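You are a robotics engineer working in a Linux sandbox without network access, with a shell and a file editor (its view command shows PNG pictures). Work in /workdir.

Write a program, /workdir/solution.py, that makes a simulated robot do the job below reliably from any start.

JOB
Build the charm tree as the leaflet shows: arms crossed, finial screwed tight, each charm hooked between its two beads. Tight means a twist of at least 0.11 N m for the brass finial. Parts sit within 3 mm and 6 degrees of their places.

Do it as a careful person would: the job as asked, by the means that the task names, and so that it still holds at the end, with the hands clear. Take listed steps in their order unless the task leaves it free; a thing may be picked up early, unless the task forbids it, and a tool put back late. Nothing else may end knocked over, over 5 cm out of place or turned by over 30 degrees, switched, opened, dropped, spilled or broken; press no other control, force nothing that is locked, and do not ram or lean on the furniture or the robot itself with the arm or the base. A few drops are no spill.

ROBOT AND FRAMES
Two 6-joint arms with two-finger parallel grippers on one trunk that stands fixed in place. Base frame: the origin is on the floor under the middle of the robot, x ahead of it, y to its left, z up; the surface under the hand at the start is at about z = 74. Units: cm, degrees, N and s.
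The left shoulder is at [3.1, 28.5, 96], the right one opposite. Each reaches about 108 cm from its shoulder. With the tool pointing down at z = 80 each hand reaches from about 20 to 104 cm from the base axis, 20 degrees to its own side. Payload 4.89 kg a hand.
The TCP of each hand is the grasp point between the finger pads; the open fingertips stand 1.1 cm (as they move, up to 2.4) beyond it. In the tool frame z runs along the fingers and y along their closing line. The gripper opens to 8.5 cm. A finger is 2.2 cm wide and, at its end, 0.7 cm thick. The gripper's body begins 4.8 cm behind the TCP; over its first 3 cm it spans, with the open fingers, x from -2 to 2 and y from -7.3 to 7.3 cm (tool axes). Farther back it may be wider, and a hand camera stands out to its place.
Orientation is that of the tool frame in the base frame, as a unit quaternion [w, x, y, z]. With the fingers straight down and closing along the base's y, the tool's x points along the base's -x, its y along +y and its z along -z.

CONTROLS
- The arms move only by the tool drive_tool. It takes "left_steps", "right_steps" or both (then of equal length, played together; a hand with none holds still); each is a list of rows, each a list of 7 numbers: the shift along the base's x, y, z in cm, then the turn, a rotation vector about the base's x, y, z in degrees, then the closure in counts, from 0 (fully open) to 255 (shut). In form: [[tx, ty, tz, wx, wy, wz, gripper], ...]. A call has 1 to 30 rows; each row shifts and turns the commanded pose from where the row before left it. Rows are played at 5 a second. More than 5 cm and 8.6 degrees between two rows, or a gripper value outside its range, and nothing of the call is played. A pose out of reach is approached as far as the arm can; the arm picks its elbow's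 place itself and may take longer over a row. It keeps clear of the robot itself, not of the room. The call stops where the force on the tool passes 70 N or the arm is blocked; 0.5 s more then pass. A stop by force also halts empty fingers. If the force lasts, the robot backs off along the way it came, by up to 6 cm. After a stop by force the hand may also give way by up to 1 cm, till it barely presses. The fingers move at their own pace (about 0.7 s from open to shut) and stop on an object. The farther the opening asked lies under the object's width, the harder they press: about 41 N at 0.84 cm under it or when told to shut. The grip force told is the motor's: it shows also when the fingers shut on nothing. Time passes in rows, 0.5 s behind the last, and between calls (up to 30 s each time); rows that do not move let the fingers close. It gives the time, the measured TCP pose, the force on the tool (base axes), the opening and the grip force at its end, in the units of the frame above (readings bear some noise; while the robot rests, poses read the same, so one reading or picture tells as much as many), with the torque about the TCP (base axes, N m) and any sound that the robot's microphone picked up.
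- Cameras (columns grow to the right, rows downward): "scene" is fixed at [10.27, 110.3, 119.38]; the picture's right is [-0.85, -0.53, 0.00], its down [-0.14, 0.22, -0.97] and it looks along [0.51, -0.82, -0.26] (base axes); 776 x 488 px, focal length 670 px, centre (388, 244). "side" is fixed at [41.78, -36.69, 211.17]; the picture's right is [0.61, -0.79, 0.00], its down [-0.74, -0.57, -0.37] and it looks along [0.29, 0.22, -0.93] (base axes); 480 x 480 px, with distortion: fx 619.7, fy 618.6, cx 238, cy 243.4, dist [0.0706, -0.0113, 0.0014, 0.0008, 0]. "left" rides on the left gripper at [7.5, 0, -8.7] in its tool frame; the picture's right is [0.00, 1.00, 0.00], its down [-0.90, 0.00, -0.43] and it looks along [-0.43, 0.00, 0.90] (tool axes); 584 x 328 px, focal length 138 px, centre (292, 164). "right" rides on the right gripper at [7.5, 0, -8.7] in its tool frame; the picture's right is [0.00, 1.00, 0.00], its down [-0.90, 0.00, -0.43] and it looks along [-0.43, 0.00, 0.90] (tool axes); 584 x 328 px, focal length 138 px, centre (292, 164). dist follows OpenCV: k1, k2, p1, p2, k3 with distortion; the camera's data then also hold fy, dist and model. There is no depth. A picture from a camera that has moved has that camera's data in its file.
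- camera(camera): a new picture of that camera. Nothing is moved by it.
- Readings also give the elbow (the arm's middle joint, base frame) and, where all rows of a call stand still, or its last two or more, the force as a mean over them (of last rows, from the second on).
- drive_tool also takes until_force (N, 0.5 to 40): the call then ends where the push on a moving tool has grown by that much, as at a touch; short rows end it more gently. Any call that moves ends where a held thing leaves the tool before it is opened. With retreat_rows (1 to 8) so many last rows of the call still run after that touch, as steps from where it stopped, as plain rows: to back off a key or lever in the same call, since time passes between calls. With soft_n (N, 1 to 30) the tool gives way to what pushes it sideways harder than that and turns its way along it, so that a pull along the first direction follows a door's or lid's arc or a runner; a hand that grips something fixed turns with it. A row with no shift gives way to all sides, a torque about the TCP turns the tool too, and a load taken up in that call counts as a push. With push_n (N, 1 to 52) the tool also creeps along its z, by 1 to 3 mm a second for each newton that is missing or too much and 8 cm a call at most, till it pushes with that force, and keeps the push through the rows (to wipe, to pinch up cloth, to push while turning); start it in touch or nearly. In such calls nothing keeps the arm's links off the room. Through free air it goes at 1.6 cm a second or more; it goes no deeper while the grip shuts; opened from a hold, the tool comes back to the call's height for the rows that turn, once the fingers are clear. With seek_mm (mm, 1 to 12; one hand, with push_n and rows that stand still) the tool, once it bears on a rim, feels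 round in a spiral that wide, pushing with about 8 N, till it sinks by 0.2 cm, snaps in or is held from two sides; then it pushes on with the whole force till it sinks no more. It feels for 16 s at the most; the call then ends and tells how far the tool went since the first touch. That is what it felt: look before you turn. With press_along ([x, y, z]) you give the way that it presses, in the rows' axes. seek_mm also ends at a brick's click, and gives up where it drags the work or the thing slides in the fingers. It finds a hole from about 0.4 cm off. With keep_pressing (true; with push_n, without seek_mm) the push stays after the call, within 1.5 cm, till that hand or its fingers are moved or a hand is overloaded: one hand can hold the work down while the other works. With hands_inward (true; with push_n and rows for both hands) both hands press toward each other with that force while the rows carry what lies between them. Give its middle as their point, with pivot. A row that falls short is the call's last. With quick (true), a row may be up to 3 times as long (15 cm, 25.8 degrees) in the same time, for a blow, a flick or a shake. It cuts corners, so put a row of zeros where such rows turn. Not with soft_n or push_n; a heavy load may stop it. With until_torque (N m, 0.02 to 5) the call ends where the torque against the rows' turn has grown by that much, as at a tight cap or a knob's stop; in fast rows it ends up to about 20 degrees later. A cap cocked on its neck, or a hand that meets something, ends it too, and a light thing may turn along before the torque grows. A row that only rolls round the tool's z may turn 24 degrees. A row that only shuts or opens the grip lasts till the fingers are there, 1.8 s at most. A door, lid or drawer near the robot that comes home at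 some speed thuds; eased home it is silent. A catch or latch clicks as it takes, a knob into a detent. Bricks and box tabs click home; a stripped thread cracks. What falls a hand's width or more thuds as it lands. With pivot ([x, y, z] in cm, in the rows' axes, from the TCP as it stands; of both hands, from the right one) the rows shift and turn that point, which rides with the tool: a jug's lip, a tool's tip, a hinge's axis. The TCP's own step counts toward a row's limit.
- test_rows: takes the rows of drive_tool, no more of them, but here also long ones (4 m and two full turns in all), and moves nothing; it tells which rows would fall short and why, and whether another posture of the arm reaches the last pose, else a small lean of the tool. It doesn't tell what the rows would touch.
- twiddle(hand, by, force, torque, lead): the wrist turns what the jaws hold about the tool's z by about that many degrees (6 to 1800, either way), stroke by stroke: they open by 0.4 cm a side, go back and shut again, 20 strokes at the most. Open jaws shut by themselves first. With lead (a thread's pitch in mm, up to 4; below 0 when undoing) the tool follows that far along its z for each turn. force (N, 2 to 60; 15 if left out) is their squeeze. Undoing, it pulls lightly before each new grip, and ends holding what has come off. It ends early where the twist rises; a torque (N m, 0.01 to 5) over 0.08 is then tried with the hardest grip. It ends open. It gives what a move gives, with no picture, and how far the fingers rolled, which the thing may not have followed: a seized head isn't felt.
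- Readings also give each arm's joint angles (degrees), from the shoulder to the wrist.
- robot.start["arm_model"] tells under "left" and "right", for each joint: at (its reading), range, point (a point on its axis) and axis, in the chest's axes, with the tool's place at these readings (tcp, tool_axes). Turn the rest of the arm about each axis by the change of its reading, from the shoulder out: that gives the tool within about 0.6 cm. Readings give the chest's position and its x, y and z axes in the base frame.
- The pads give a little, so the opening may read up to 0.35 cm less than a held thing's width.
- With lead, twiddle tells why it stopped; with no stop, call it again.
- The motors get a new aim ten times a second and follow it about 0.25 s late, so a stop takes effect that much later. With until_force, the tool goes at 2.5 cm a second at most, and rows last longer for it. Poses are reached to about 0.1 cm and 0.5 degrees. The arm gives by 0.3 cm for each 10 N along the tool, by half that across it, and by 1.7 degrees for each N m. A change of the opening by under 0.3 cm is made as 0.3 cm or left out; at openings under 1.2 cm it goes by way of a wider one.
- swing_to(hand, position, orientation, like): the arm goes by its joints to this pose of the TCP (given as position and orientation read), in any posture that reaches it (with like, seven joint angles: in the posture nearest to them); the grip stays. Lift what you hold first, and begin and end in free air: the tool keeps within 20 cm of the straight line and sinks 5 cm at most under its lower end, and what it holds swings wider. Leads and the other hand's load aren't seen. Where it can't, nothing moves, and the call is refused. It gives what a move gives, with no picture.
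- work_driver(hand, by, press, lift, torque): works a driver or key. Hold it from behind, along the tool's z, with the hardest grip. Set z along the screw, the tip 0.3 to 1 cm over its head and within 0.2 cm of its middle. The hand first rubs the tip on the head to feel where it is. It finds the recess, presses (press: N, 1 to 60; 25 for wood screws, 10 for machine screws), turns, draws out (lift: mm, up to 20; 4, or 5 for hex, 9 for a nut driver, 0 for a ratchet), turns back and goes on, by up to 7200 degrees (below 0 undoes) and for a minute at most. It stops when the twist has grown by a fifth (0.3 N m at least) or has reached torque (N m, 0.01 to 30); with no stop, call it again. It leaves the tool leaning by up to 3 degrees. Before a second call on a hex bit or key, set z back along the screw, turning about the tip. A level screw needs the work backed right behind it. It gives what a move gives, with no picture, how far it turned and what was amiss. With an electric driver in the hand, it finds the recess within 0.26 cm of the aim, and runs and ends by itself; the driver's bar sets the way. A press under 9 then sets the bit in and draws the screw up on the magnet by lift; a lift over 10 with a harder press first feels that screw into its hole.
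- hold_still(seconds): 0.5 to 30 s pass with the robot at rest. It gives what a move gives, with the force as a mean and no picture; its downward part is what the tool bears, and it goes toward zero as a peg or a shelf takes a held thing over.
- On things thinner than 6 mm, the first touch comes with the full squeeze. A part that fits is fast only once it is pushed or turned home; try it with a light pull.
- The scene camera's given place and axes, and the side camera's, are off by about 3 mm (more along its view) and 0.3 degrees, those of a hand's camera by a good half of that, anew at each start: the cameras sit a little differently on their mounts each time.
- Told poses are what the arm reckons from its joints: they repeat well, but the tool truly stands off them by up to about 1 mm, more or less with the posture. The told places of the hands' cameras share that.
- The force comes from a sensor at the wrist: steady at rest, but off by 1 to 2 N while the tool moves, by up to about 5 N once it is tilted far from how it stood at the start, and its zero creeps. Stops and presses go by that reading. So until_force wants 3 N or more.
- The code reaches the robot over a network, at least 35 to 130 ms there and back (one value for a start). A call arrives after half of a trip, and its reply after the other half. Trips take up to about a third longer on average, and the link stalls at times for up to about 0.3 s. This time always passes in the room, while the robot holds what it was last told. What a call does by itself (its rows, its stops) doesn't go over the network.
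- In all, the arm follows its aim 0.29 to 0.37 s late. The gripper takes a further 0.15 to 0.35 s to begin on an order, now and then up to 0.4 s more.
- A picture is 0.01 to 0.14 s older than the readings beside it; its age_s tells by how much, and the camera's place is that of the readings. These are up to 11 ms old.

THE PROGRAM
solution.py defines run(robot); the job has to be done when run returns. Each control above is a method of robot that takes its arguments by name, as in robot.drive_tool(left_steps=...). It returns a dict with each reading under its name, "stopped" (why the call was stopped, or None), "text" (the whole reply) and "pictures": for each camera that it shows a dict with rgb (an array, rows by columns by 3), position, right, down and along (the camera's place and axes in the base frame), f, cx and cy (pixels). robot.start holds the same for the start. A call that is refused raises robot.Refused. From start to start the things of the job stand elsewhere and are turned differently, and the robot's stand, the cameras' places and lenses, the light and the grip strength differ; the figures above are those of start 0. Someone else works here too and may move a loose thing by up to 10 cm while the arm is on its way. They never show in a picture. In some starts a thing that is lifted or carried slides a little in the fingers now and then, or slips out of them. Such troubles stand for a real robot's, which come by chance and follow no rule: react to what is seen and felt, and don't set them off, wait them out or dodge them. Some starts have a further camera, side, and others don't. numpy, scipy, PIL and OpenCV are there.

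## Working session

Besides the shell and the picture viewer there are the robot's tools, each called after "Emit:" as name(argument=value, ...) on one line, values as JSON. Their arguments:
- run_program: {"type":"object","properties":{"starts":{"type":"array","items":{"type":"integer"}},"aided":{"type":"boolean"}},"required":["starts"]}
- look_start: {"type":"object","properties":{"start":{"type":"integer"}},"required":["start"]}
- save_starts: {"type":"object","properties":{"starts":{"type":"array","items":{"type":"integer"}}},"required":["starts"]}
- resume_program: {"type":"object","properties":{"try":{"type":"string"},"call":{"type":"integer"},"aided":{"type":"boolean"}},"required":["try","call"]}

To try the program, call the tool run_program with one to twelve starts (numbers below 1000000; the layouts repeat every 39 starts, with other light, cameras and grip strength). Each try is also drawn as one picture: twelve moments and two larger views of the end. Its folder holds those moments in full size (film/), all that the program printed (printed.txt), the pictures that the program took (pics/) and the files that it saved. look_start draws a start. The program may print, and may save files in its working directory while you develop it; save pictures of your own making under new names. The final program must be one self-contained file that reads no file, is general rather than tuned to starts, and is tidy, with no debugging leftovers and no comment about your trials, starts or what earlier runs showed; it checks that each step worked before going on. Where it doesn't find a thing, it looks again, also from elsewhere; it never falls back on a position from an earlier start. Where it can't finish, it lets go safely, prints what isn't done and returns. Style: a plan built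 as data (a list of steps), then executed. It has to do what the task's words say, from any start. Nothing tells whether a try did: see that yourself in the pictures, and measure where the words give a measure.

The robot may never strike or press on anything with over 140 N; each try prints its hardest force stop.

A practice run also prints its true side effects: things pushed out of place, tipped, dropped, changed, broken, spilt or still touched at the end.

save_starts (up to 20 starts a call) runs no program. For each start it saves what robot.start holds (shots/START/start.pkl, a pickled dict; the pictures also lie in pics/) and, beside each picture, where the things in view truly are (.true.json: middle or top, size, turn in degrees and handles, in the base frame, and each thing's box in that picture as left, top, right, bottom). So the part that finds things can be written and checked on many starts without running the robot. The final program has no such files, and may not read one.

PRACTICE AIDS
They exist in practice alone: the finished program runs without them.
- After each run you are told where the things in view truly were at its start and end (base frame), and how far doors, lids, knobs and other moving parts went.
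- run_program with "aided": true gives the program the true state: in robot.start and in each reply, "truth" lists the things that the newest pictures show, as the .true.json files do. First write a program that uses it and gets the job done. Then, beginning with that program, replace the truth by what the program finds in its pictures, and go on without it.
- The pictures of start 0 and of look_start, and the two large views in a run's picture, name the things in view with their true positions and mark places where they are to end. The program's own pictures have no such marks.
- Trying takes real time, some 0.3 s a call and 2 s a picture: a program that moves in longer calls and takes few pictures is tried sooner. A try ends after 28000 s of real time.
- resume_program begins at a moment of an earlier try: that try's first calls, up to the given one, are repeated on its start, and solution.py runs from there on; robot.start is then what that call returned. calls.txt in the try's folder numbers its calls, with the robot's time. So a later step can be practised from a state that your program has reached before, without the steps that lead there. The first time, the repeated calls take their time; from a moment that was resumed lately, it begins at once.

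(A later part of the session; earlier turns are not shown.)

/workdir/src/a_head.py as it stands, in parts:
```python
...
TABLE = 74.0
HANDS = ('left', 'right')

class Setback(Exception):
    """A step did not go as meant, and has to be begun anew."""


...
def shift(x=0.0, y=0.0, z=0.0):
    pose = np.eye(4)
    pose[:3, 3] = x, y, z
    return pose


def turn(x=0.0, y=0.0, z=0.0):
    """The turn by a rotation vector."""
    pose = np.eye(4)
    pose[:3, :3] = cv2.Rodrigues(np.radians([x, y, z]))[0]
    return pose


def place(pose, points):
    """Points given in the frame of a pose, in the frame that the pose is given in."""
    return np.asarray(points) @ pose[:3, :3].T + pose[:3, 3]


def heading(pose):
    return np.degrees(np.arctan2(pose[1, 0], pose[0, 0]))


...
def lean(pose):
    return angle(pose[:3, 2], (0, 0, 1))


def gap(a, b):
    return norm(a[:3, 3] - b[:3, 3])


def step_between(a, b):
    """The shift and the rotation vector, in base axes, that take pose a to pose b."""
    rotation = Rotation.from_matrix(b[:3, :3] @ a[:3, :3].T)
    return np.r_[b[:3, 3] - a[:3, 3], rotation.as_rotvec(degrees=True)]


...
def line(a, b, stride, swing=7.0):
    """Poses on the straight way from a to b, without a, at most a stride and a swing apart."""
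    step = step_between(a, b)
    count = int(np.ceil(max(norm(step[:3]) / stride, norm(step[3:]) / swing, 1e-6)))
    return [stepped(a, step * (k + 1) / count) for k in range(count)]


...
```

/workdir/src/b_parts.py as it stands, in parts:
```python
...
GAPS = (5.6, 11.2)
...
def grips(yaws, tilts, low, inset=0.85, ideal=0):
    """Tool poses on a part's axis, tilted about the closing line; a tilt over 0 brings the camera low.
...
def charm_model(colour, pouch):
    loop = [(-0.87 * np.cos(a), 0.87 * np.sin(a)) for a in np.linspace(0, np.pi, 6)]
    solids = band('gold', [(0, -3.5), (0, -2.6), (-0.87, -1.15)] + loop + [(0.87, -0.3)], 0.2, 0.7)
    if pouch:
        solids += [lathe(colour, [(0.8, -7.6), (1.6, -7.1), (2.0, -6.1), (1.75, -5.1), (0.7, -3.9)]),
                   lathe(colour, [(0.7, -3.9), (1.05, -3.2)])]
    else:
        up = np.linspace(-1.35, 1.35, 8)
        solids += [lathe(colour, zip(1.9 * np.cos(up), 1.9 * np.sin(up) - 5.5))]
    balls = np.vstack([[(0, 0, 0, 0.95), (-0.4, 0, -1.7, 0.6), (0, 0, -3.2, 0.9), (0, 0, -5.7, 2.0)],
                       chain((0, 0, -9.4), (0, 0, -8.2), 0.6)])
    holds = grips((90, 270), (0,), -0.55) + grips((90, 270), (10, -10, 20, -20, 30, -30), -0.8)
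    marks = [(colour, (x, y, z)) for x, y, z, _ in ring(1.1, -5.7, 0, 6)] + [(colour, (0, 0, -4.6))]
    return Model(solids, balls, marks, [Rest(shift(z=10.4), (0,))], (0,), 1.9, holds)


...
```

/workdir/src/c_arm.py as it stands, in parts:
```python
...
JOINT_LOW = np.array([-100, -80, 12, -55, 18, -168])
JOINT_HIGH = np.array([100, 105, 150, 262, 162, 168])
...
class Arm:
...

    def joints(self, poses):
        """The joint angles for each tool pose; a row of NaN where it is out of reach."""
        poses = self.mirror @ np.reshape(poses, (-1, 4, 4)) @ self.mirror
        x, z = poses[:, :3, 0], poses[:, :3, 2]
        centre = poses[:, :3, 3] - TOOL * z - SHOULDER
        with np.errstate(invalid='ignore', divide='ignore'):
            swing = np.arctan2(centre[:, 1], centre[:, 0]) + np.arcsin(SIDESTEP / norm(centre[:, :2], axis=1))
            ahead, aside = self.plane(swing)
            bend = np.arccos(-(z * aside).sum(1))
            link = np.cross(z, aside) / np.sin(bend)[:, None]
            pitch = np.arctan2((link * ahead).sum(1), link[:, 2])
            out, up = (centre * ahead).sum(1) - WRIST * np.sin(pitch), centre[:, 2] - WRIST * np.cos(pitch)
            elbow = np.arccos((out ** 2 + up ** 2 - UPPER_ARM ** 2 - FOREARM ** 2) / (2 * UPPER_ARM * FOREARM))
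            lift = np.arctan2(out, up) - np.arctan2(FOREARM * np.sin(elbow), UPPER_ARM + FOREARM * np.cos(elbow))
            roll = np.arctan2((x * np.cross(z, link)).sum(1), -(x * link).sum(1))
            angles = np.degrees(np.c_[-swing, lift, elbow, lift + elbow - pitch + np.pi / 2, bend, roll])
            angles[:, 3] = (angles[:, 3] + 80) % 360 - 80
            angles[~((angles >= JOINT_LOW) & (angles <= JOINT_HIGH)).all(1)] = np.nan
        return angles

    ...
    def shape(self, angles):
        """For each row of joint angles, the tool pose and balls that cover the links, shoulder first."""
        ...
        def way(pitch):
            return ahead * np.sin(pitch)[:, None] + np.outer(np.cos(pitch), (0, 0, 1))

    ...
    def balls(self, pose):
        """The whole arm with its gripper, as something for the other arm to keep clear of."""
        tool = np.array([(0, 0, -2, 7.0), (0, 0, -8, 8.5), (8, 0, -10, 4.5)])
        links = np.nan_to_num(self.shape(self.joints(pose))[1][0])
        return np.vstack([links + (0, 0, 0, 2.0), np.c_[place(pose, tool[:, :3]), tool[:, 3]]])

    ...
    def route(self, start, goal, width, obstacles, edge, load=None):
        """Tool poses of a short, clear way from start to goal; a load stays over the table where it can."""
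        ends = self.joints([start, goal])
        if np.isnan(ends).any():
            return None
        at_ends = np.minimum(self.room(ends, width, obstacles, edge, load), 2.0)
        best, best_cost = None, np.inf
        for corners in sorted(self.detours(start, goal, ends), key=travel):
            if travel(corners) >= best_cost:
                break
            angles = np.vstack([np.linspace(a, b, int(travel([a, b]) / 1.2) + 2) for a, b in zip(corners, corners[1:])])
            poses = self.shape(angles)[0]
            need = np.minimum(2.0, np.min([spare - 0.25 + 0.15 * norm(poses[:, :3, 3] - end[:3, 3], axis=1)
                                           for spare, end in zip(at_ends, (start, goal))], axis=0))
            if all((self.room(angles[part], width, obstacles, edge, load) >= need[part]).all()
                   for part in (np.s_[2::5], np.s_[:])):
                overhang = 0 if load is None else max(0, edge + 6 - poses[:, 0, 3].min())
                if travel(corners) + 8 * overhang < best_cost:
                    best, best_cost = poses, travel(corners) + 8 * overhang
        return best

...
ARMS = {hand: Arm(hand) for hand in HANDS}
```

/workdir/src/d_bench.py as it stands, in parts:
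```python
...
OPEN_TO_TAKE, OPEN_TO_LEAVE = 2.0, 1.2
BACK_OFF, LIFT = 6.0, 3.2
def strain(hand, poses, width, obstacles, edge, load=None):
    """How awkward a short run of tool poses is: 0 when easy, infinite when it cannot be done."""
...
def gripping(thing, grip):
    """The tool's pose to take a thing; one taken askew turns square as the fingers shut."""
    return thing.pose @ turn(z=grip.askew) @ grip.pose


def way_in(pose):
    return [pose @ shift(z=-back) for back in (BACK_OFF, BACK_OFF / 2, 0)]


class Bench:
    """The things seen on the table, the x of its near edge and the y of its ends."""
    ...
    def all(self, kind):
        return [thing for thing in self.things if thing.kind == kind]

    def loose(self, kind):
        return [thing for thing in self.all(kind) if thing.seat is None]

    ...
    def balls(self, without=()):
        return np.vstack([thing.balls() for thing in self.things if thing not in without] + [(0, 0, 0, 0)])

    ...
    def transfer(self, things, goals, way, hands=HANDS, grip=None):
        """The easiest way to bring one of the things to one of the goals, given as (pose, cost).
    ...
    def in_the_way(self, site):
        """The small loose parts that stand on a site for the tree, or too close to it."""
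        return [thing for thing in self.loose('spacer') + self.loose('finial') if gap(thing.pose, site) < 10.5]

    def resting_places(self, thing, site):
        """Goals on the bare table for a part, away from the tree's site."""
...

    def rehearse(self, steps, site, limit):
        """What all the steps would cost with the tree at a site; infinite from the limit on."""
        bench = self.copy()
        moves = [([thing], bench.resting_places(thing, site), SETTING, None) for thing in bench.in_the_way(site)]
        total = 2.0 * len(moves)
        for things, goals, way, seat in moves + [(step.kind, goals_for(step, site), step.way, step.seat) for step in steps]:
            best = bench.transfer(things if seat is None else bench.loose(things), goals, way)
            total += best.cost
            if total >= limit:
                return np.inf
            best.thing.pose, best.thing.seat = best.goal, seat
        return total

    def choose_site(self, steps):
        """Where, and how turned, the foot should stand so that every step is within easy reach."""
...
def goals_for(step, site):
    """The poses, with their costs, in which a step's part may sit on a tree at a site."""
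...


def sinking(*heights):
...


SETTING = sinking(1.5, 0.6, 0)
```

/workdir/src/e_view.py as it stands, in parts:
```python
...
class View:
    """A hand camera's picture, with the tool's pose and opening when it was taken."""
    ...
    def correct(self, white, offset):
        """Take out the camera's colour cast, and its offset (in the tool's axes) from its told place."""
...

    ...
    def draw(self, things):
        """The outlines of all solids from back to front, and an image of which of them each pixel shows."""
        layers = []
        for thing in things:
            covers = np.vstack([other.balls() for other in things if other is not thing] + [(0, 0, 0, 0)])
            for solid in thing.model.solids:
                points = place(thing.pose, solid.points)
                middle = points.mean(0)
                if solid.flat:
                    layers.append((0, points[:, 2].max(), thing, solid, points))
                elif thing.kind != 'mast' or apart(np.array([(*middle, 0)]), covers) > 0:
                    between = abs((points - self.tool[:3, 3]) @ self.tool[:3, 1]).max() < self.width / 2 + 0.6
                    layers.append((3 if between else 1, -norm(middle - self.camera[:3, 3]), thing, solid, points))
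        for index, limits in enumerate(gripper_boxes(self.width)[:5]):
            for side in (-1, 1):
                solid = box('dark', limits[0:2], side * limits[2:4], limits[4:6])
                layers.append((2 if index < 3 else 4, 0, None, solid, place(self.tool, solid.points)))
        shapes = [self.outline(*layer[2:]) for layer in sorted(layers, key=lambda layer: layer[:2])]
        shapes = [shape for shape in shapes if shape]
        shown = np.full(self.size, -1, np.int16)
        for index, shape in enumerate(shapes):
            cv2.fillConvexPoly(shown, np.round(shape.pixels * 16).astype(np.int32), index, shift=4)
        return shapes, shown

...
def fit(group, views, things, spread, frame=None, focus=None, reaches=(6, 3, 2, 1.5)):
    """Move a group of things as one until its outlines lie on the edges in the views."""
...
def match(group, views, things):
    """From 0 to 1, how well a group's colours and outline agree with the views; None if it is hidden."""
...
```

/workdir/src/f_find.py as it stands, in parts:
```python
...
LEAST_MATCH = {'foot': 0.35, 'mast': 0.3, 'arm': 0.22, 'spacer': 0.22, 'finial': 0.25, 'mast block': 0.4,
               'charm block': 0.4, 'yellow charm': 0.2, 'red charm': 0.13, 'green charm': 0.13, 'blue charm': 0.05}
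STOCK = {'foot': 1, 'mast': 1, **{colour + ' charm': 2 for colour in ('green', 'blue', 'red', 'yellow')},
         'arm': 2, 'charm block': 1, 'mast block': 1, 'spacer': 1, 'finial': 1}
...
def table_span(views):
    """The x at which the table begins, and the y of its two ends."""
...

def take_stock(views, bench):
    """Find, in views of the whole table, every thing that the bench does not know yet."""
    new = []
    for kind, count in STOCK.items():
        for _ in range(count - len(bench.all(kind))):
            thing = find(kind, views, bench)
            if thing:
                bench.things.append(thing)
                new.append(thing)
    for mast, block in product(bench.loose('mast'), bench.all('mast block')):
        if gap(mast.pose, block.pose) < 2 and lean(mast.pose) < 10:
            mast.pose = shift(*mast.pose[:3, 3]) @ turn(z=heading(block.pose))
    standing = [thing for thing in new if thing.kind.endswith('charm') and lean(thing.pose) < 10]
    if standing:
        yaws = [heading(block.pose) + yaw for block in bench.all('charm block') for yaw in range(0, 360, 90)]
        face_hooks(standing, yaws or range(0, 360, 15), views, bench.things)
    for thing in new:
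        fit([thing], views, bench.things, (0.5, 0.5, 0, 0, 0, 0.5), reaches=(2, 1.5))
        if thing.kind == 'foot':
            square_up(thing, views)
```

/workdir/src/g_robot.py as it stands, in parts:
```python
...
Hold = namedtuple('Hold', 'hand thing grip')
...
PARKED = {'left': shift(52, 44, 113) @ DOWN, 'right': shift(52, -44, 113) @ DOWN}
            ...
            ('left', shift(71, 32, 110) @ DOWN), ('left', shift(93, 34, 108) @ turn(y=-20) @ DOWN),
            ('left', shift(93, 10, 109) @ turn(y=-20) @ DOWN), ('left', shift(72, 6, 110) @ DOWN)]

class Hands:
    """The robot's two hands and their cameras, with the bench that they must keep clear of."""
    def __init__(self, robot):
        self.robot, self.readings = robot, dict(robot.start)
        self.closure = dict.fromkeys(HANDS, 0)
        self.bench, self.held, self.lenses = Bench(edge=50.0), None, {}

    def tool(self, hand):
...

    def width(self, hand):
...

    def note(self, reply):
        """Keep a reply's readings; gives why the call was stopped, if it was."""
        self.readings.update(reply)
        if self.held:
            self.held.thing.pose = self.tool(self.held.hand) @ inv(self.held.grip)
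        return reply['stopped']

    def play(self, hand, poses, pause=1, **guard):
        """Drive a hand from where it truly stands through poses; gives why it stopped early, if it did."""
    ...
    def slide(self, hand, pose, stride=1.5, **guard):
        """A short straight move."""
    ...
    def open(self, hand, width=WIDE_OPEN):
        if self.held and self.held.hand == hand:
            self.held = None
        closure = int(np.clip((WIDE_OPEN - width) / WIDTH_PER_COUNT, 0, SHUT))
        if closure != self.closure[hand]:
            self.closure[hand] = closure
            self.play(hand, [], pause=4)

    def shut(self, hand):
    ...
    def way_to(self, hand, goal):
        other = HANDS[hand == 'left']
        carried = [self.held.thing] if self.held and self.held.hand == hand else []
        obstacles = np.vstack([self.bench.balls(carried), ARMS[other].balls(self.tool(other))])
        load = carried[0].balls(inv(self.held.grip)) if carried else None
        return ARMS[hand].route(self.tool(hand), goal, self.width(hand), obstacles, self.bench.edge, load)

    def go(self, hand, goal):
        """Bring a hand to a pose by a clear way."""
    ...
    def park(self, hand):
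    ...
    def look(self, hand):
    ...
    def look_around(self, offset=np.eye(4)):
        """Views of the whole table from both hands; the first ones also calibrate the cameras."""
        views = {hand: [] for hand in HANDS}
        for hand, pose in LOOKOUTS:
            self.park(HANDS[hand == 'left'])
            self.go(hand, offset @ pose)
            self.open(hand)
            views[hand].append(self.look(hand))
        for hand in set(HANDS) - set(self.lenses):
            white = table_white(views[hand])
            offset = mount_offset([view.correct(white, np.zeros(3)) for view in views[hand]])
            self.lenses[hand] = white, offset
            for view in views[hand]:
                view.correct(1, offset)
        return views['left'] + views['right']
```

```bash
cd /workdir
python3 - <<'EOF'
p='src/c_arm.py'; s=open(p).read()
s=s.replace('''    def joints(self, poses):
        """The joint angles for each tool pose; a row of NaN where it is out of reach."""''','''    def joints(self, poses, slack=0):
        """The joint angles for each tool pose; a row of NaN where it is out of reach."""''')
s=s.replace("angles[~((angles >= JOINT_LOW) & (angles <= JOINT_HIGH)).all(1)] = np.nan","angles[~((angles >= JOINT_LOW - slack) & (angles <= JOINT_HIGH + slack)).all(1)] = np.nan")
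s=s.replace("self.shape(self.joints(pose))[1][0]","self.shape(self.joints(pose, 12))[1][0]")
s=s.replace("ends = self.joints([start, goal])","ends = self.joints([start, goal], 12)")
open(p,'w').write(s)
p='src/b_parts.py'; s=open(p).read()
s=s.replace("holds = grips((90, 270), (0,), -0.55) + grips((90, 270), (10, -10, 20, -20, 30, -30), -0.8)","holds = grips((90, 270), (0, 10, -10, 20, -20, 30, -30), -0.9)")
open(p,'w').write(s)
p='src/g_robot.py'; s=open(p).read()
s=s.replace("shift(93, 10, 109)","shift(91, 12, 108)").replace("Bench(edge=50.0)","Bench()")
s=s.replace('''            self.open(hand)
            views[hand].append''','''            if not self.holds(hand):
                self.open(hand)
            views[hand].append''')
s=s.replace('''    def note(self, reply):''','''    def holds(self, hand):
        return self.held is not None and self.held.hand == hand

    def note(self, reply):''')
s=s.replace("        if self.held and self.held.hand == hand:\n            self.held = None","        if self.holds(hand):\n            self.held = None")
s=s.replace("[self.held.thing] if self.held and self.held.hand == hand else []","[self.held.thing] if self.holds(hand) else []")
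open(p,'w').write(s)
p='src/d_bench.py'; s=open(p).read()
s=s.replace("[(step.kind, goals_for(step, site), step.way, step.seat) for step in steps]","[(step.kind, goals_for(step, site), step.way, step.seat) for step in steps if step.kind]")
open(p,'w').write(s)
EOF
cat > src/h_job.py <<'EOF'


# ---------------------------------------------------------------------------------------------------
# The job: taking a part, bringing it to its place, and checking it there
# ---------------------------------------------------------------------------------------------------

IN_HAND = (0.25, 0.03, 0.2, 0.3, 3, 0.3)
AS_A_TREE = (0.4, 0.4, 0.1, 0.2, 0.2, 1.0)
NUDGES = [(0, 0)] + [(r * np.cos(a), r * np.sin(a)) for r, first in ((0.2, 0), (0.36, 30))
                     for a in np.radians(first + np.array([0, 180, 60, 240, 120, 300]))]
TOUCH, BUMP = 4.0, 8.0
TIGHT, PITCH = 0.2, 1.0


class Job(Hands):
    """The steps that a plan can name; each raises Setback where it does not work out."""

    def __init__(self, robot, plan):
        super().__init__(robot)
        self.plan, self.site, self.results = plan, None, {}

    def survey(self):
        """Look over the whole table: forget what is no longer where it was, and find what is missing."""
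        views = self.look_around()
        bench = self.bench
        bench.edge, bench.ends = table_span(views)
        carried = [self.held.thing] if self.held else []
        bench.things = things = [thing for thing in bench.things if thing not in carried]
        if bench.tree():
            fit(bench.tree(), views, things, AS_A_TREE)
        for thing in things:
            if thing.seat is None:
                fit([thing], views, things, (0.5, 0.5, 0, 0, 0, 0.5), reaches=(3, 1.5))
        bench.things = [thing for thing in things if self.agrees(thing, views)]
        take_stock(views, bench, [thing.kind for thing in carried])
        bench.things += carried

    def agrees(self, thing, views):
        """Whether the views leave it open that a thing is where it is thought to be."""
        agreement = match([thing], views, self.bench.things)
        return agreement is None or agreement > LEAST_MATCH[thing.kind]

    def locate(self, group, view, spread, **how):
        """Set right, from close by, the poses of things that should be about where they were seen."""
        before = [thing.pose for thing in group]
        fit(group, [view], self.bench.things, spread, **how)
        if gap(group[0].pose, before[0]) > 1.2 or not self.agrees(group[0], [view]):
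            for thing, pose in zip(group, before):
                thing.pose = pose
            raise Setback(f'the {group[0].kind} is not where it was')

    def feel_grip(self):
        hand, thing, _ = self.held
        if abs(self.width(hand) - thing.model.width) > 0.4:
            raise Setback(f'the {thing.kind} is not rightly in the fingers')

    def gauge_grip(self, view):
        """See how the held part lies in the fingers."""
        self.feel_grip()
        hand, thing, _ = self.held
        fit([thing], [view], self.bench.things, IN_HAND, view.tool @ shift(z=1.4), thing.pose[:3, 3], (8, 4, 2, 1.5))
        self.held = Hold(hand, thing, inv(thing.pose) @ view.tool)

    def guarded(self, hand, pose):
        """A short straight move in which nothing should be met."""
        stopped = self.slide(hand, pose, 0.5, until_force=BUMP)
        if stopped:
            raise Setback(f'the {hand} hand met something: {stopped}')

    def take(self, things, goals, way):
        """Pick up one of some things, with a grip that can bring it to one of the goals."""
        _, hand, thing, grip, _ = self.bench.transfer(things, goals, way)
        if hand is None:
            raise Setback('no such part is seen within reach')
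        self.park(other(hand))
        self.open(hand, thing.model.width + OPEN_TO_TAKE)
        self.go(hand, way_in(gripping(thing, grip))[0])
        self.locate([thing], self.look(hand), (0.4, 0.4, 0, 0, 0, 2 if thing.kind == 'arm' else 0))
        above, _, pose = way_in(gripping(thing, grip))
        self.slide(hand, above @ shift(z=0.5))
        self.guarded(hand, pose)
        self.shut(hand)
        x, _, z = place(inv(pose), self.tool(hand)[:3, 3])
        self.held = Hold(hand, thing, grip.pose @ shift(x, 0, z))
        self.feel_grip()
        self.slide(hand, shift(z=LIFT) @ self.tool(hand), 0.6)
        self.feel_grip()

    def aim(self, goals, way):
        """The one of the goals that the held part is best brought to."""
        hand, thing, grip = self.held
        goal = self.bench.transfer([thing], goals, way, [hand], grip).goal
        if goal is None:
            raise Setback(f'the {thing.kind} cannot be brought to its place as it is held')
        return goal

    def sink(self, goal, way):
        """Lower the held part along a way of heights, slowly where it may touch; gives whether it got down."""
        hand, _, grip = self.held
        clear, mouth, end = (offset[2, 3] for offset in way)
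        height = clear - 0.6
        for x, y in NUDGES:
            self.slide(hand, shift(x, y, height) @ goal @ grip, 0.4)
            poses = []
            while height > end - 0.25:
                height -= 0.35 if end + 0.6 < height < mouth - 0.5 else 0.12
                poses.append(shift(x, y, height) @ goal @ grip)
            self.play(hand, poses, until_force=TOUCH)
            self.feel_grip()
            height = self.held.thing.pose[2, 3] - goal[2, 3]
            if height < end + min(0.45, (mouth - end) / 2):
                return True
            height += 0.5
            self.slide(hand, shift(x, y, height) @ goal @ grip, 0.3)
        self.slide(hand, goal @ way[0] @ grip, 0.5)
        return False

    def hook(self, goal, way):
        """Lead the held charm's hook over the rod and down onto it; gives whether it got there."""
        hand, thing, grip = self.held
        corners = [goal @ offset @ grip for offset in way]
        self.slide(hand, corners[0], 0.5)
        for stretch in (corners[1:2], corners[2:]):
            starts = [self.tool(hand)] + stretch
            poses = [pose for a, b in zip(starts, stretch) for pose in line(a, b, 0.4 if len(stretch) == 1 else 0.18)]
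            if self.play(hand, poses, until_force=TOUCH):
                break
        self.feel_grip()
        if gap(thing.pose, goal) < 0.55:
            return True
        reached = np.argmin([gap(self.tool(hand), corner) for corner in corners])
        for corner in corners[:min(reached + 1, len(corners) - 1)][::-1]:
            self.slide(hand, corner, 0.3)
        return False

    def let_go(self):
        """Open a little and draw the hand back."""
        hand, thing, _ = self.held
        self.open(hand, thing.model.width + OPEN_TO_LEAVE)
        self.guarded(hand, way_in(self.tool(hand))[0])

    def set_down(self, thing, goals):
        """Move a thing to one of some goals on the bare table."""
        if not self.held:
            self.take([thing], goals, SETTING)
        hand = self.held.hand
        goal = self.aim(goals, SETTING)
        self.go(hand, goal @ SETTING[0] @ self.held.grip)
        self.gauge_grip(self.look(hand))
        if not self.sink(goal, SETTING):
            raise Setback(f'there is something under the {thing.kind}')
        self.let_go()
        thing.pose = shift(*thing.pose[:2, 3], TABLE) @ turn(z=heading(thing.pose))
        self.locate([thing], self.look(hand), (0.3, 0.3, 0, 0, 0, 0))

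    def frame(self, name):
        """The tree's frame, as given by the part that the step of this name built in."""
        part = self.results[name]
        return part.pose @ inv(part.seat)

    def locate_tree(self, name, view, focus):
        """See where the tree stands, most exactly the part of this name near a point of it."""
        part = self.results[name]
        tree = [part] + [thing for thing in self.bench.tree() if thing is not part]
        self.locate(tree, view, AS_A_TREE, frame=shift(*focus), focus=focus)
        if part.kind == 'arm':
            self.locate([part], view, (0.2, 0.2, 0.08, 0, 0.7, 1.5), frame=part.pose @ shift(z=0.7), focus=focus,
                        reaches=(3, 1.5))

    def build_in(self, step, fitting, aside):
        """Take a step's part, see it and the tree from close by, fit it on, and see that it stays."""
        if not self.held:
            self.take(self.bench.loose(step.kind), goals_for(step, self.frame(step.on)), step.way)
        hand, thing, _ = self.held
        goal = self.aim(goals_for(step, self.frame(step.on)), step.way)
        seat = inv(self.frame(step.on)) @ goal
        for _ in range(2):
            start = self.frame(step.on) @ seat @ step.way[0]
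            self.go(hand, start @ self.held.grip @ shift(y=aside))
            view = self.look(hand)
            self.gauge_grip(view)
            self.locate_tree(step.on, view, (self.frame(step.on) @ seat @ step.way[1])[:3, 3])
            goal = self.frame(step.on) @ seat
            self.slide(hand, goal @ step.way[0] @ self.held.grip, 0.7)
            if fitting(goal, step.way):
                break
        else:
            raise Setback(f'the {thing.kind} does not go on')
        thing.seat, self.results[step.name] = seat, thing
        self.let_go()
        thing.pose = goal @ step.way[-1] if thing.kind == 'finial' else goal
        self.locate([thing], self.look(hand), (0.2, 0.2, 0.2, 0, 0, 0), reaches=(3, 1.5))
        thing.pose = goal @ step.way[-1] if thing.kind == 'finial' else goal

    def stand_foot(self, step):
        """Stand the foot, square to the fingers, where the tree can be reached from all sides."""
        if not self.bench.all('foot'):
            raise Setback('the foot is not seen')
        if self.site is None or not self.held:
            self.site = self.bench.choose_site(self.plan)
        if self.site is None:
            raise Setback('there is no room for the tree')
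        for thing in sorted(self.bench.in_the_way(self.site), key=lambda thing: not self.held or thing is not self.held.thing):
            self.set_down(thing, self.bench.resting_places(thing, self.site))
        foot = self.bench.all('foot')[0]
        self.set_down(foot, goals_for(step, self.site))
        foot.seat = turn(z=90 * round(heading(inv(self.site) @ foot.pose) / 90))
        self.results[step.name] = foot

    def put_on(self, step):
        self.build_in(step, self.sink, 0 if step.kind == 'mast' else 3.5)

    def hang(self, step):
        self.build_in(step, self.hook, 0)

    def screw_down(self, step):
        """Take the finial from straight above and turn it until the wrist feels it tight, twice over."""
        finial = self.results[step.on]
        grip = grips([0], [0], 0.35)[0].pose
        options = [(hand, turn(z=yaw) @ grip) for hand, yaw in product(HANDS, range(0, 360, 15))]

        def effort(option):
            hand, pose = option[0], finial.pose @ option[1]
            cost = strain(hand, way_in(pose), finial.model.width + OPEN_TO_TAKE, self.bench.balls(), self.bench.edge)
            return cost + np.nan_to_num(abs(ARMS[hand].joints(pose)[0, 5])) / 90 + gap(self.tool(hand), pose) / 50

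        hand, grip = min(options, key=effort)
        self.park(other(hand))
        self.open(hand, finial.model.width + OPEN_TO_TAKE)
        self.go(hand, way_in(finial.pose @ grip)[0])
        self.locate_tree(step.on, self.look(hand), finial.pose[:3, 3])
        above, _, pose = way_in(shift(*finial.pose[:3, 3]) @ turn(z=heading(finial.pose)) @ grip)
        self.slide(hand, above @ shift(z=0.5))
        self.guarded(hand, pose)
        stops = 0
        for _ in range(7):
            reply = self.robot.twiddle(hand=hand, by=60 if stops else 720, force=15, torque=TIGHT, lead=PITCH)
            stops = stops + 1 if 'torque asked for' in (self.note(reply) or '') else 0
            if stops == 2:
                break
        self.guarded(hand, way_in(self.tool(hand))[0])
        finial.pose = self.frame('mast') @ finial.seat
        self.locate_tree(step.on, self.look(hand), finial.pose[:3, 3])
        if stops < 2:
            raise Setback('the finial does not come tight')
        self.results[step.name] = finial

    def is_done(self, step):
        return self.results.get(step.name) in self.bench.tree()

    def recover(self):
        """After a setback: make sure of what is held, draw back, and look over the table anew."""
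        if self.held and abs(self.width(self.held.hand) - self.held.thing.model.width) > 0.4:
            hand, thing, _ = self.held
            self.bench.things.remove(thing)
            self.open(hand, max(self.width(hand), thing.model.width) + OPEN_TO_LEAVE)
        for hand in HANDS:
            if gap(self.tool(hand), PARKED[hand]) > 2:
                away = shift(z=2) @ self.tool(hand) if self.holds(hand) else self.tool(hand) @ shift(z=-3)
                self.slide(hand, away, 0.5, until_force=BUMP)
        self.survey()

    def carry_out(self):
        """Do the steps in their order, each as often as it takes; gives those that are not done."""
        setbacks = dict.fromkeys((step.name for step in self.plan), 0)
        self.survey()
        while True:
            open_steps = [step for step in self.plan if not self.is_done(step)]
            step = next((step for step in open_steps if setbacks[step.name] < 4), None)
            if step is None or (step.on and self.results.get(step.on) not in self.bench.tree()):
                return open_steps
            try:
                step.action(self, step)
            except Setback as setback:
                print(f'{step.name}: {setback}')
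                setbacks[step.name] += 1
                self.recover()
EOF
cat > src/y_plan.py <<'EOF'


# ---------------------------------------------------------------------------------------------------
# The plan, in the leaflet's order. A step has an action, the kind of part, the step whose part carries
# it, its seat in the tree's frame, and the way to that seat.
# ---------------------------------------------------------------------------------------------------

Step = namedtuple('Step', 'name action kind on seat way', defaults=(None,) * 4)

LOWER, UPPER = shift(z=16.1), shift(z=21.5) @ turn(z=90)
HOOKING = [shift(-4, 0, 2.4), shift(-0.7, 0, 2.4), shift(-0.25, 0, 1.95), shift(0, 0, 1.4), shift(0, 0, 0.1)]


def hanging(name, colour, arm, along):
    seat = LOWER @ shift(along, 0, 0.33) @ turn(z=90) if arm == 'lower arm' else UPPER @ shift(along, 0, 0.33) @ turn(z=-90)
    return Step(name, Job.hang, colour + ' charm', arm, seat, HOOKING)


PLAN = [
    Step('foot', Job.stand_foot, 'foot', None, np.eye(4), SETTING),
    Step('mast', Job.put_on, 'mast', 'foot', shift(z=1.7), sinking(3.2, 1.9, 0)),
    Step('lower arm', Job.put_on, 'arm', 'mast', LOWER, sinking(9.0, 6.65, 1.0)),
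    Step('spacer', Job.put_on, 'spacer', 'mast', shift(z=17.5), sinking(7.6, 5.25, 0)),
    Step('upper arm', Job.put_on, 'arm', 'mast', UPPER, sinking(3.6, 1.25, 0)),
    Step('finial', Job.put_on, 'finial', 'mast', shift(z=22.9), sinking(2.2, 1.1, 0.6)),
    Step('finial tight', Job.screw_down, on='finial'),
    hanging('first yellow charm', 'yellow', 'lower arm', GAPS[0]),
    hanging('second yellow charm', 'yellow', 'lower arm', -GAPS[0]),
    hanging('first red charm', 'red', 'lower arm', GAPS[1]),
    hanging('second red charm', 'red', 'lower arm', -GAPS[1]),
    hanging('first green charm', 'green', 'upper arm', GAPS[0]),
    hanging('second green charm', 'green', 'upper arm', -GAPS[0]),
    hanging('first blue charm', 'blue', 'upper arm', GAPS[1]),
    hanging('second blue charm', 'blue', 'upper arm', -GAPS[1]),
]


def run(robot):
    job = Job(robot, PLAN)
    undone = job.carry_out()
    for hand in HANDS:
        job.park(hand)
    print('Not done: ' + ', '.join(step.name for step in undone) if undone else 'The charm tree is built.')
EOF
python3 - <<'EOF'
p='/workdir/src/a_head.py'; s=open(p).read()
s=s.replace('''class Setback(Exception):''','''def other(hand):
    return HANDS[hand == 'left']


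class Setback(Exception):''')
open(p,'w').write(s)
p='/workdir/src/g_robot.py'; s=open(p).read()
s=s.replace("        other = HANDS[hand == 'left']\n","").replace("ARMS[other].balls(self.tool(other))","ARMS[other(hand)].balls(self.tool(other(hand)))").replace("self.park(HANDS[hand == 'left'])","self.park(other(hand))")
open(p,'w').write(s)
p='/workdir/src/e_view.py'; s=open(p).read()
s=s.replace("covers = np.vstack([other.balls() for other in things if other is not thing]","covers = np.vstack([cover.balls() for cover in things if cover is not thing]")
open(p,'w').write(s)
p='/workdir/src/f_find.py'; s=open(p).read()
s=s.replace("def take_stock(views, bench):","def take_stock(views, bench, carried=()):").replace("count - len(bench.all(kind)))","count - len(bench.all(kind)) - carried.count(kind))")
open(p,'w').write(s)
EOF
cat > src/z_rec.py <<'EOF'


import pickle as _pk, sys as _sys, time as _time, traceback as _tb
_n=[0]; _log=open('log.txt','w'); _calls=[0]; _t0=_time.time()
_KINDS={'round black foot':'foot','red mast':'mast','beaded arm':'arm','red spacer':'spacer','brass finial':'finial','mast block':'mast block','charm block':'charm block','yellow pouch charm':'yellow charm','red ball charm':'red charm','green pouch charm':'green charm','blue ball charm':'blue charm'}
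_MID={'foot':1.8,'mast':11.15,'arm':.7,'spacer':2,'finial':1.7,'mast block':1.3,'charm block':1.5}
def _L(self,*a):
    print('%6.1f c%03d'%(self.readings['time'],_calls[0]),*a,file=_log,flush=True)
def _r(a,n=2): return '('+' '.join(('%.'+str(n)+'f')%x for x in a)+')'
def _err(self,thing):
    ts=[t for t in (getattr(self,'truth',None) or []) if _KINDS.get(t['name'])==thing.kind]
    if not ts: return thing.kind+' no truth'
    mid=place(thing.pose,(0,0,_MID.get(thing.kind,-4.52)))
    t=min(ts,key=lambda t:norm(mid-t['centre']))
    sym={'foot':90,'mast':90,'arm':180}.get(thing.kind,360)
    return '%s err %s yaw %.1f lean %.1f/%s'%(thing.kind,_r(mid-t['centre']),0 if thing.kind in('spacer','finial') else (heading(thing.pose)-t['yaw']+sym/2)%sym-sym/2,lean(thing.pose),t.get('tilt',0))
def _look(self, hand):
    r=self.robot.camera(camera=hand); picture=r['pictures'][hand]
    f=_sys._getframe(1); tag=f.f_code.co_name+'-'+f.f_back.f_code.co_name
    _n[0]+=1
    st=[(t.kind,t.pose,t.seat) for t in self.bench.things]
    held=None if not self.held else (self.held.hand,self.bench.things.index(self.held.thing),self.held.grip)
    _pk.dump(dict(picture=picture,tool=self.tool(hand),width=self.width(hand),hand=hand,truth=r.get('truth'),tag=tag,things=st,held=held,edge=self.bench.edge,lenses=self.lenses,time=self.readings['time'],
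        site=self.site,results={k:self.bench.things.index(t) for k,t in self.results.items() if t in self.bench.things}),open(f'v{_n[0]:03d}.pkl','wb'))
    self.truth=r.get('truth')
    _L(self,'look v%03d'%_n[0],hand,tag,_r(self.tool(hand)[:3,3],1),'tilt %.0f'%(180-lean(self.tool(hand))))
    view = View(picture, self.tool(hand), self.width(hand))
    return view.correct(*self.lenses[hand]) if hand in self.lenses else view
Hands.look=_look
def _wrap(cls,name,after=None,before=None):
    old=getattr(cls,name)
    def new(self,*a,**k):
        b=before(self,*a,**k) if before else None
        try: r=old(self,*a,**k)
        except Setback as e:
            _L(self,'SETBACK in',name,e); raise
        if after: after(self,b,r,*a,**k)
        return r
    setattr(cls,name,new)
def _note(self,b,r,reply):
    h=self.held.hand if self.held else None
    if r or 'sound' in reply.get('text','').lower() or 'heard' in reply.get('text','').lower():
        _L(self,'  stop:',(r or '')[:150],'|',[(k,v) for k,v in reply.items() if 'sound' in k or 'heard' in k], (_r(self.readings[h+'_wrist_force'],1),_r(self.held.thing.pose[:3,3]),self.width(h)) if h else '')
_wrap(Hands,'note',_note)
_wrap(Job,'locate',lambda self,b,r,group,view,spread,**k:_L(self,'  locate',len(group),'moved',_r(group[0].pose[:3,3]-b[:3,3]),_err(self,group[0]),'match %.2f'%(match(group[:1],[view],self.bench.things) or -1)),lambda self,group,*a,**k:group[0].pose)
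_wrap(Job,'gauge_grip',lambda self,b,r,view:_L(self,'  gauge',_r(step_between(shift(z=-1.4)@inv(b[0]),shift(z=-1.4)@inv(self.held.grip))),'before',b[1],'after',_err(self,self.held.thing),'match %.2f'%(match([self.held.thing],[view],self.bench.things) or -1)),lambda self,view:(self.held.grip,_err(self,self.held.thing)))
for _nm in('sink','hook'): _wrap(Job,_nm,lambda self,b,r,goal,way:_L(self,'  fitted',r,_r(self.held.thing.pose[:3,3]-goal[:3,3]),'F',_r(self.readings[self.held.hand+'_wrist_force'],1)))
_wrap(Job,'take',lambda self,b,r,*a:_L(self,'  took',self.held.thing.kind,self.held.hand,self.width(self.held.hand),'F',_r(self.readings[self.held.hand+'_wrist_force'],1)))
_wrap(Job,'survey',lambda self,b,r:_L(self,'survey',len(self.bench.things),'things; tree',len(self.bench.tree()),[(k,c-len(self.bench.all(k))) for k,c in STOCK.items() if c!=len(self.bench.all(k))],[t.kind for t in self.bench.things if lean(t.pose)>20]))
_wrap(Hands,'go')
def _step(step):
    def act(self,s):
        _L(self,'== STEP',s.name,'real %.0f'%(_time.time()-_t0))
        try: step.action(self,s)
        except Setback as e:
            _L(self,'!! FAILED',s.name,e); raise
    return step._replace(action=act)
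PLAN=[_step(s) for s in PLAN]
class _Robot:
    def __init__(s,r): s.r=r
    def __getattr__(s,k):
        v=getattr(s.r,k)
        if k in('drive_tool','twiddle','camera','hold_still','swing_to','test_rows'):
            def f(*a,**kw):
                _calls[0]+=1; r=v(*a,**kw)
                if k=='twiddle': print('   twiddle',kw,r['text'][:260].replace('\n',' '),file=_log,flush=True)
                return r
            return f
        return v
_run=run
def run(robot):
    _run(_Robot(robot)); print('real %.0f'%(_time.time()-_t0),file=_log,flush=True)
EOF
python3 build.py z_rec && python3 -c "import solution" && rm -f log.txt
```

```text
(no output)
```

Emit:
run_program(starts=[0], aided=true)

```text
start 0: the program crashed; ended at 525 s after 152 calls; force stops 0; side effects: tree yellow0 is still touched; picture: runs/011_start0/film.png
truly, at the start (base frame, cm): round black foot middle [82.2, -1.1, 75.8], turned -90.0 degrees; red mast middle [87.4, 13.2, 85.8], turned -62.0 degrees; beaded arm middle [69.3, 27.1, 74.7], turned -95.0 degrees; beaded arm middle [84.3, 32.4, 74.7], turned -104.0 degrees; red spacer middle [78.8, 12.2, 76.0], turned 34.0 degrees; yellow pouch charm middle [78.1, -14.2, 79.9], turned -83.0 degrees; yellow pouch charm middle [72.1, -23.0, 79.9], turned -83.0 degrees; red ball charm middle [64.2, -15.8, 79.9], turned -83.0 degrees; red ball charm middle [85.1, -13.3, 79.9], turned -83.0 degrees; green pouch charm middle [79.1, -22.1, 79.9], turned -83.0 degrees; green pouch charm middle [71.2, -15.0, 79.9], turned -83.0 degrees; blue ball charm middle [65.2, -23.8, 79.9], turned -83.0 degrees; blue ball charm middle [86.0, -21.3, 79.9], turned -83.0 degrees; brass finial middle [103.8, 29.1, 75.7], turned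 -91.0 degrees; mast block middle [87.4, 13.2, 75.3], turned -62.0 degrees; charm block middle [75.1, -18.6, 75.5], turned -83.0 degrees
truly, at the end (base frame, cm): round black foot middle [71.4, 3.1, 75.8], turned -51.0 degrees; red mast middle [72.0, 3.0, 87.0], turned -51.0 degrees; beaded arm middle [72.6, 3.0, 96.3], turned -142.0 degrees; beaded arm middle [72.3, 3.0, 90.9], turned -52.0 degrees; red spacer middle [72.4, 3.0, 93.6], turned 14.0 degrees; yellow pouch charm middle [66.2, 9.4, 90.1], turned -136.0 degrees; yellow pouch charm middle [72.1, -23.0, 79.9], turned -83.0 degrees; red ball charm middle [64.2, -15.8, 79.9], turned -83.0 degrees; red ball charm middle [85.1, -13.3, 79.9], turned -83.0 degrees; green pouch charm middle [79.1, -22.1, 79.9], turned -83.0 degrees; green pouch charm middle [71.2, -15.0, 79.9], turned -83.0 degrees; blue ball charm middle [65.2, -23.8, 79.9], turned -83.0 degrees; blue ball charm middle [86.0, -21.3, 79.9], turned -83.0 degrees; brass finial middle [72.7, 3.0, 98.7], turned 101.0 degrees; mast block middle [87.4, 13.2, 75.3], turned -62.0 degrees; charm block middle [75.1, -18.6, 75.5], turned -83.0 degrees
first yellow charm: the right hand has no clear way
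first yellow charm: the right hand did not arrive: None
Traceback (most recent call last):
  File "solution.py", line 1365, in carry_out
    step.action(self, step)
    ~~~~~~~~~~~^^^^^^^^^^^^
  File "solution.py", line 1466, in act
    try: step.action(self,s)
         ~~~~~~~~~~~^^^^^^^^
  File "solution.py", line 1306, in hang
    self.build_in(step, self.hook, 0)
    ~~~~~~~~~~~~~^^^^^^^^^^^^^^^^^^^^
  File "solution.py", line 1271, in build_in
    self.go(hand, start @ self.held.grip @ shift(y=aside))
    ~~~~~~~^^^^^^^^^^^^^^^^^^^^^^^^^^^^^^^^^^^^^^^^^^^^^^^
  File "solution.py", line 1446, in new
    try: r=old(self,*a,**k)
           ~~~^^^^^^^^^^^^^
  File "solution.py", line 1066, in go
    raise Setback(f'the {hand} hand did not arrive: {stopped}')
<run_path>.Setback: the right hand did not arrive: None

During handling of the above exception, another exception occurred:

Traceback (most recent call last):
  File "solution.py", line 1484, in run
    _run(_Robot(robot)); print('real %.0f'%(_time.time()-_t0),file=_log,flush=True)
    ~~~~^^^^^^^^^^^^^^^
  File "solution.py", line 1409, in run
    undone = job.carry_out()
  File "solution.py", line 1369, in carry_out
    self.recover()
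    ~~~~~~~~~~~~^^
  File "solution.py", line 1353, in recover
    self.survey()
    ~~~~~~~~~~~^^
  File "solution.py", line 1446, in new
    try: r=old(self,*a,**k)
           ~~~^^^^^^^^^^^^^
  File "solution.py", line 1116, in survey
    views = self.look_around()
  File "solution.py", line 1082, in look_around
    self.go(hand, offset @ pose)
    ~~~~~~~^^^^^^^^^^^^^^^^^^^^^
  File "solution.py", line 1446, in new
    try: r=old(self,*a,**k)
           ~~~^^^^^^^^^^^^^
  File "solution.py", line 1057, in go
    raise Setback(f'the {hand} hand has no clear way')
<run_path>.Setback: the right hand has no clear way
```

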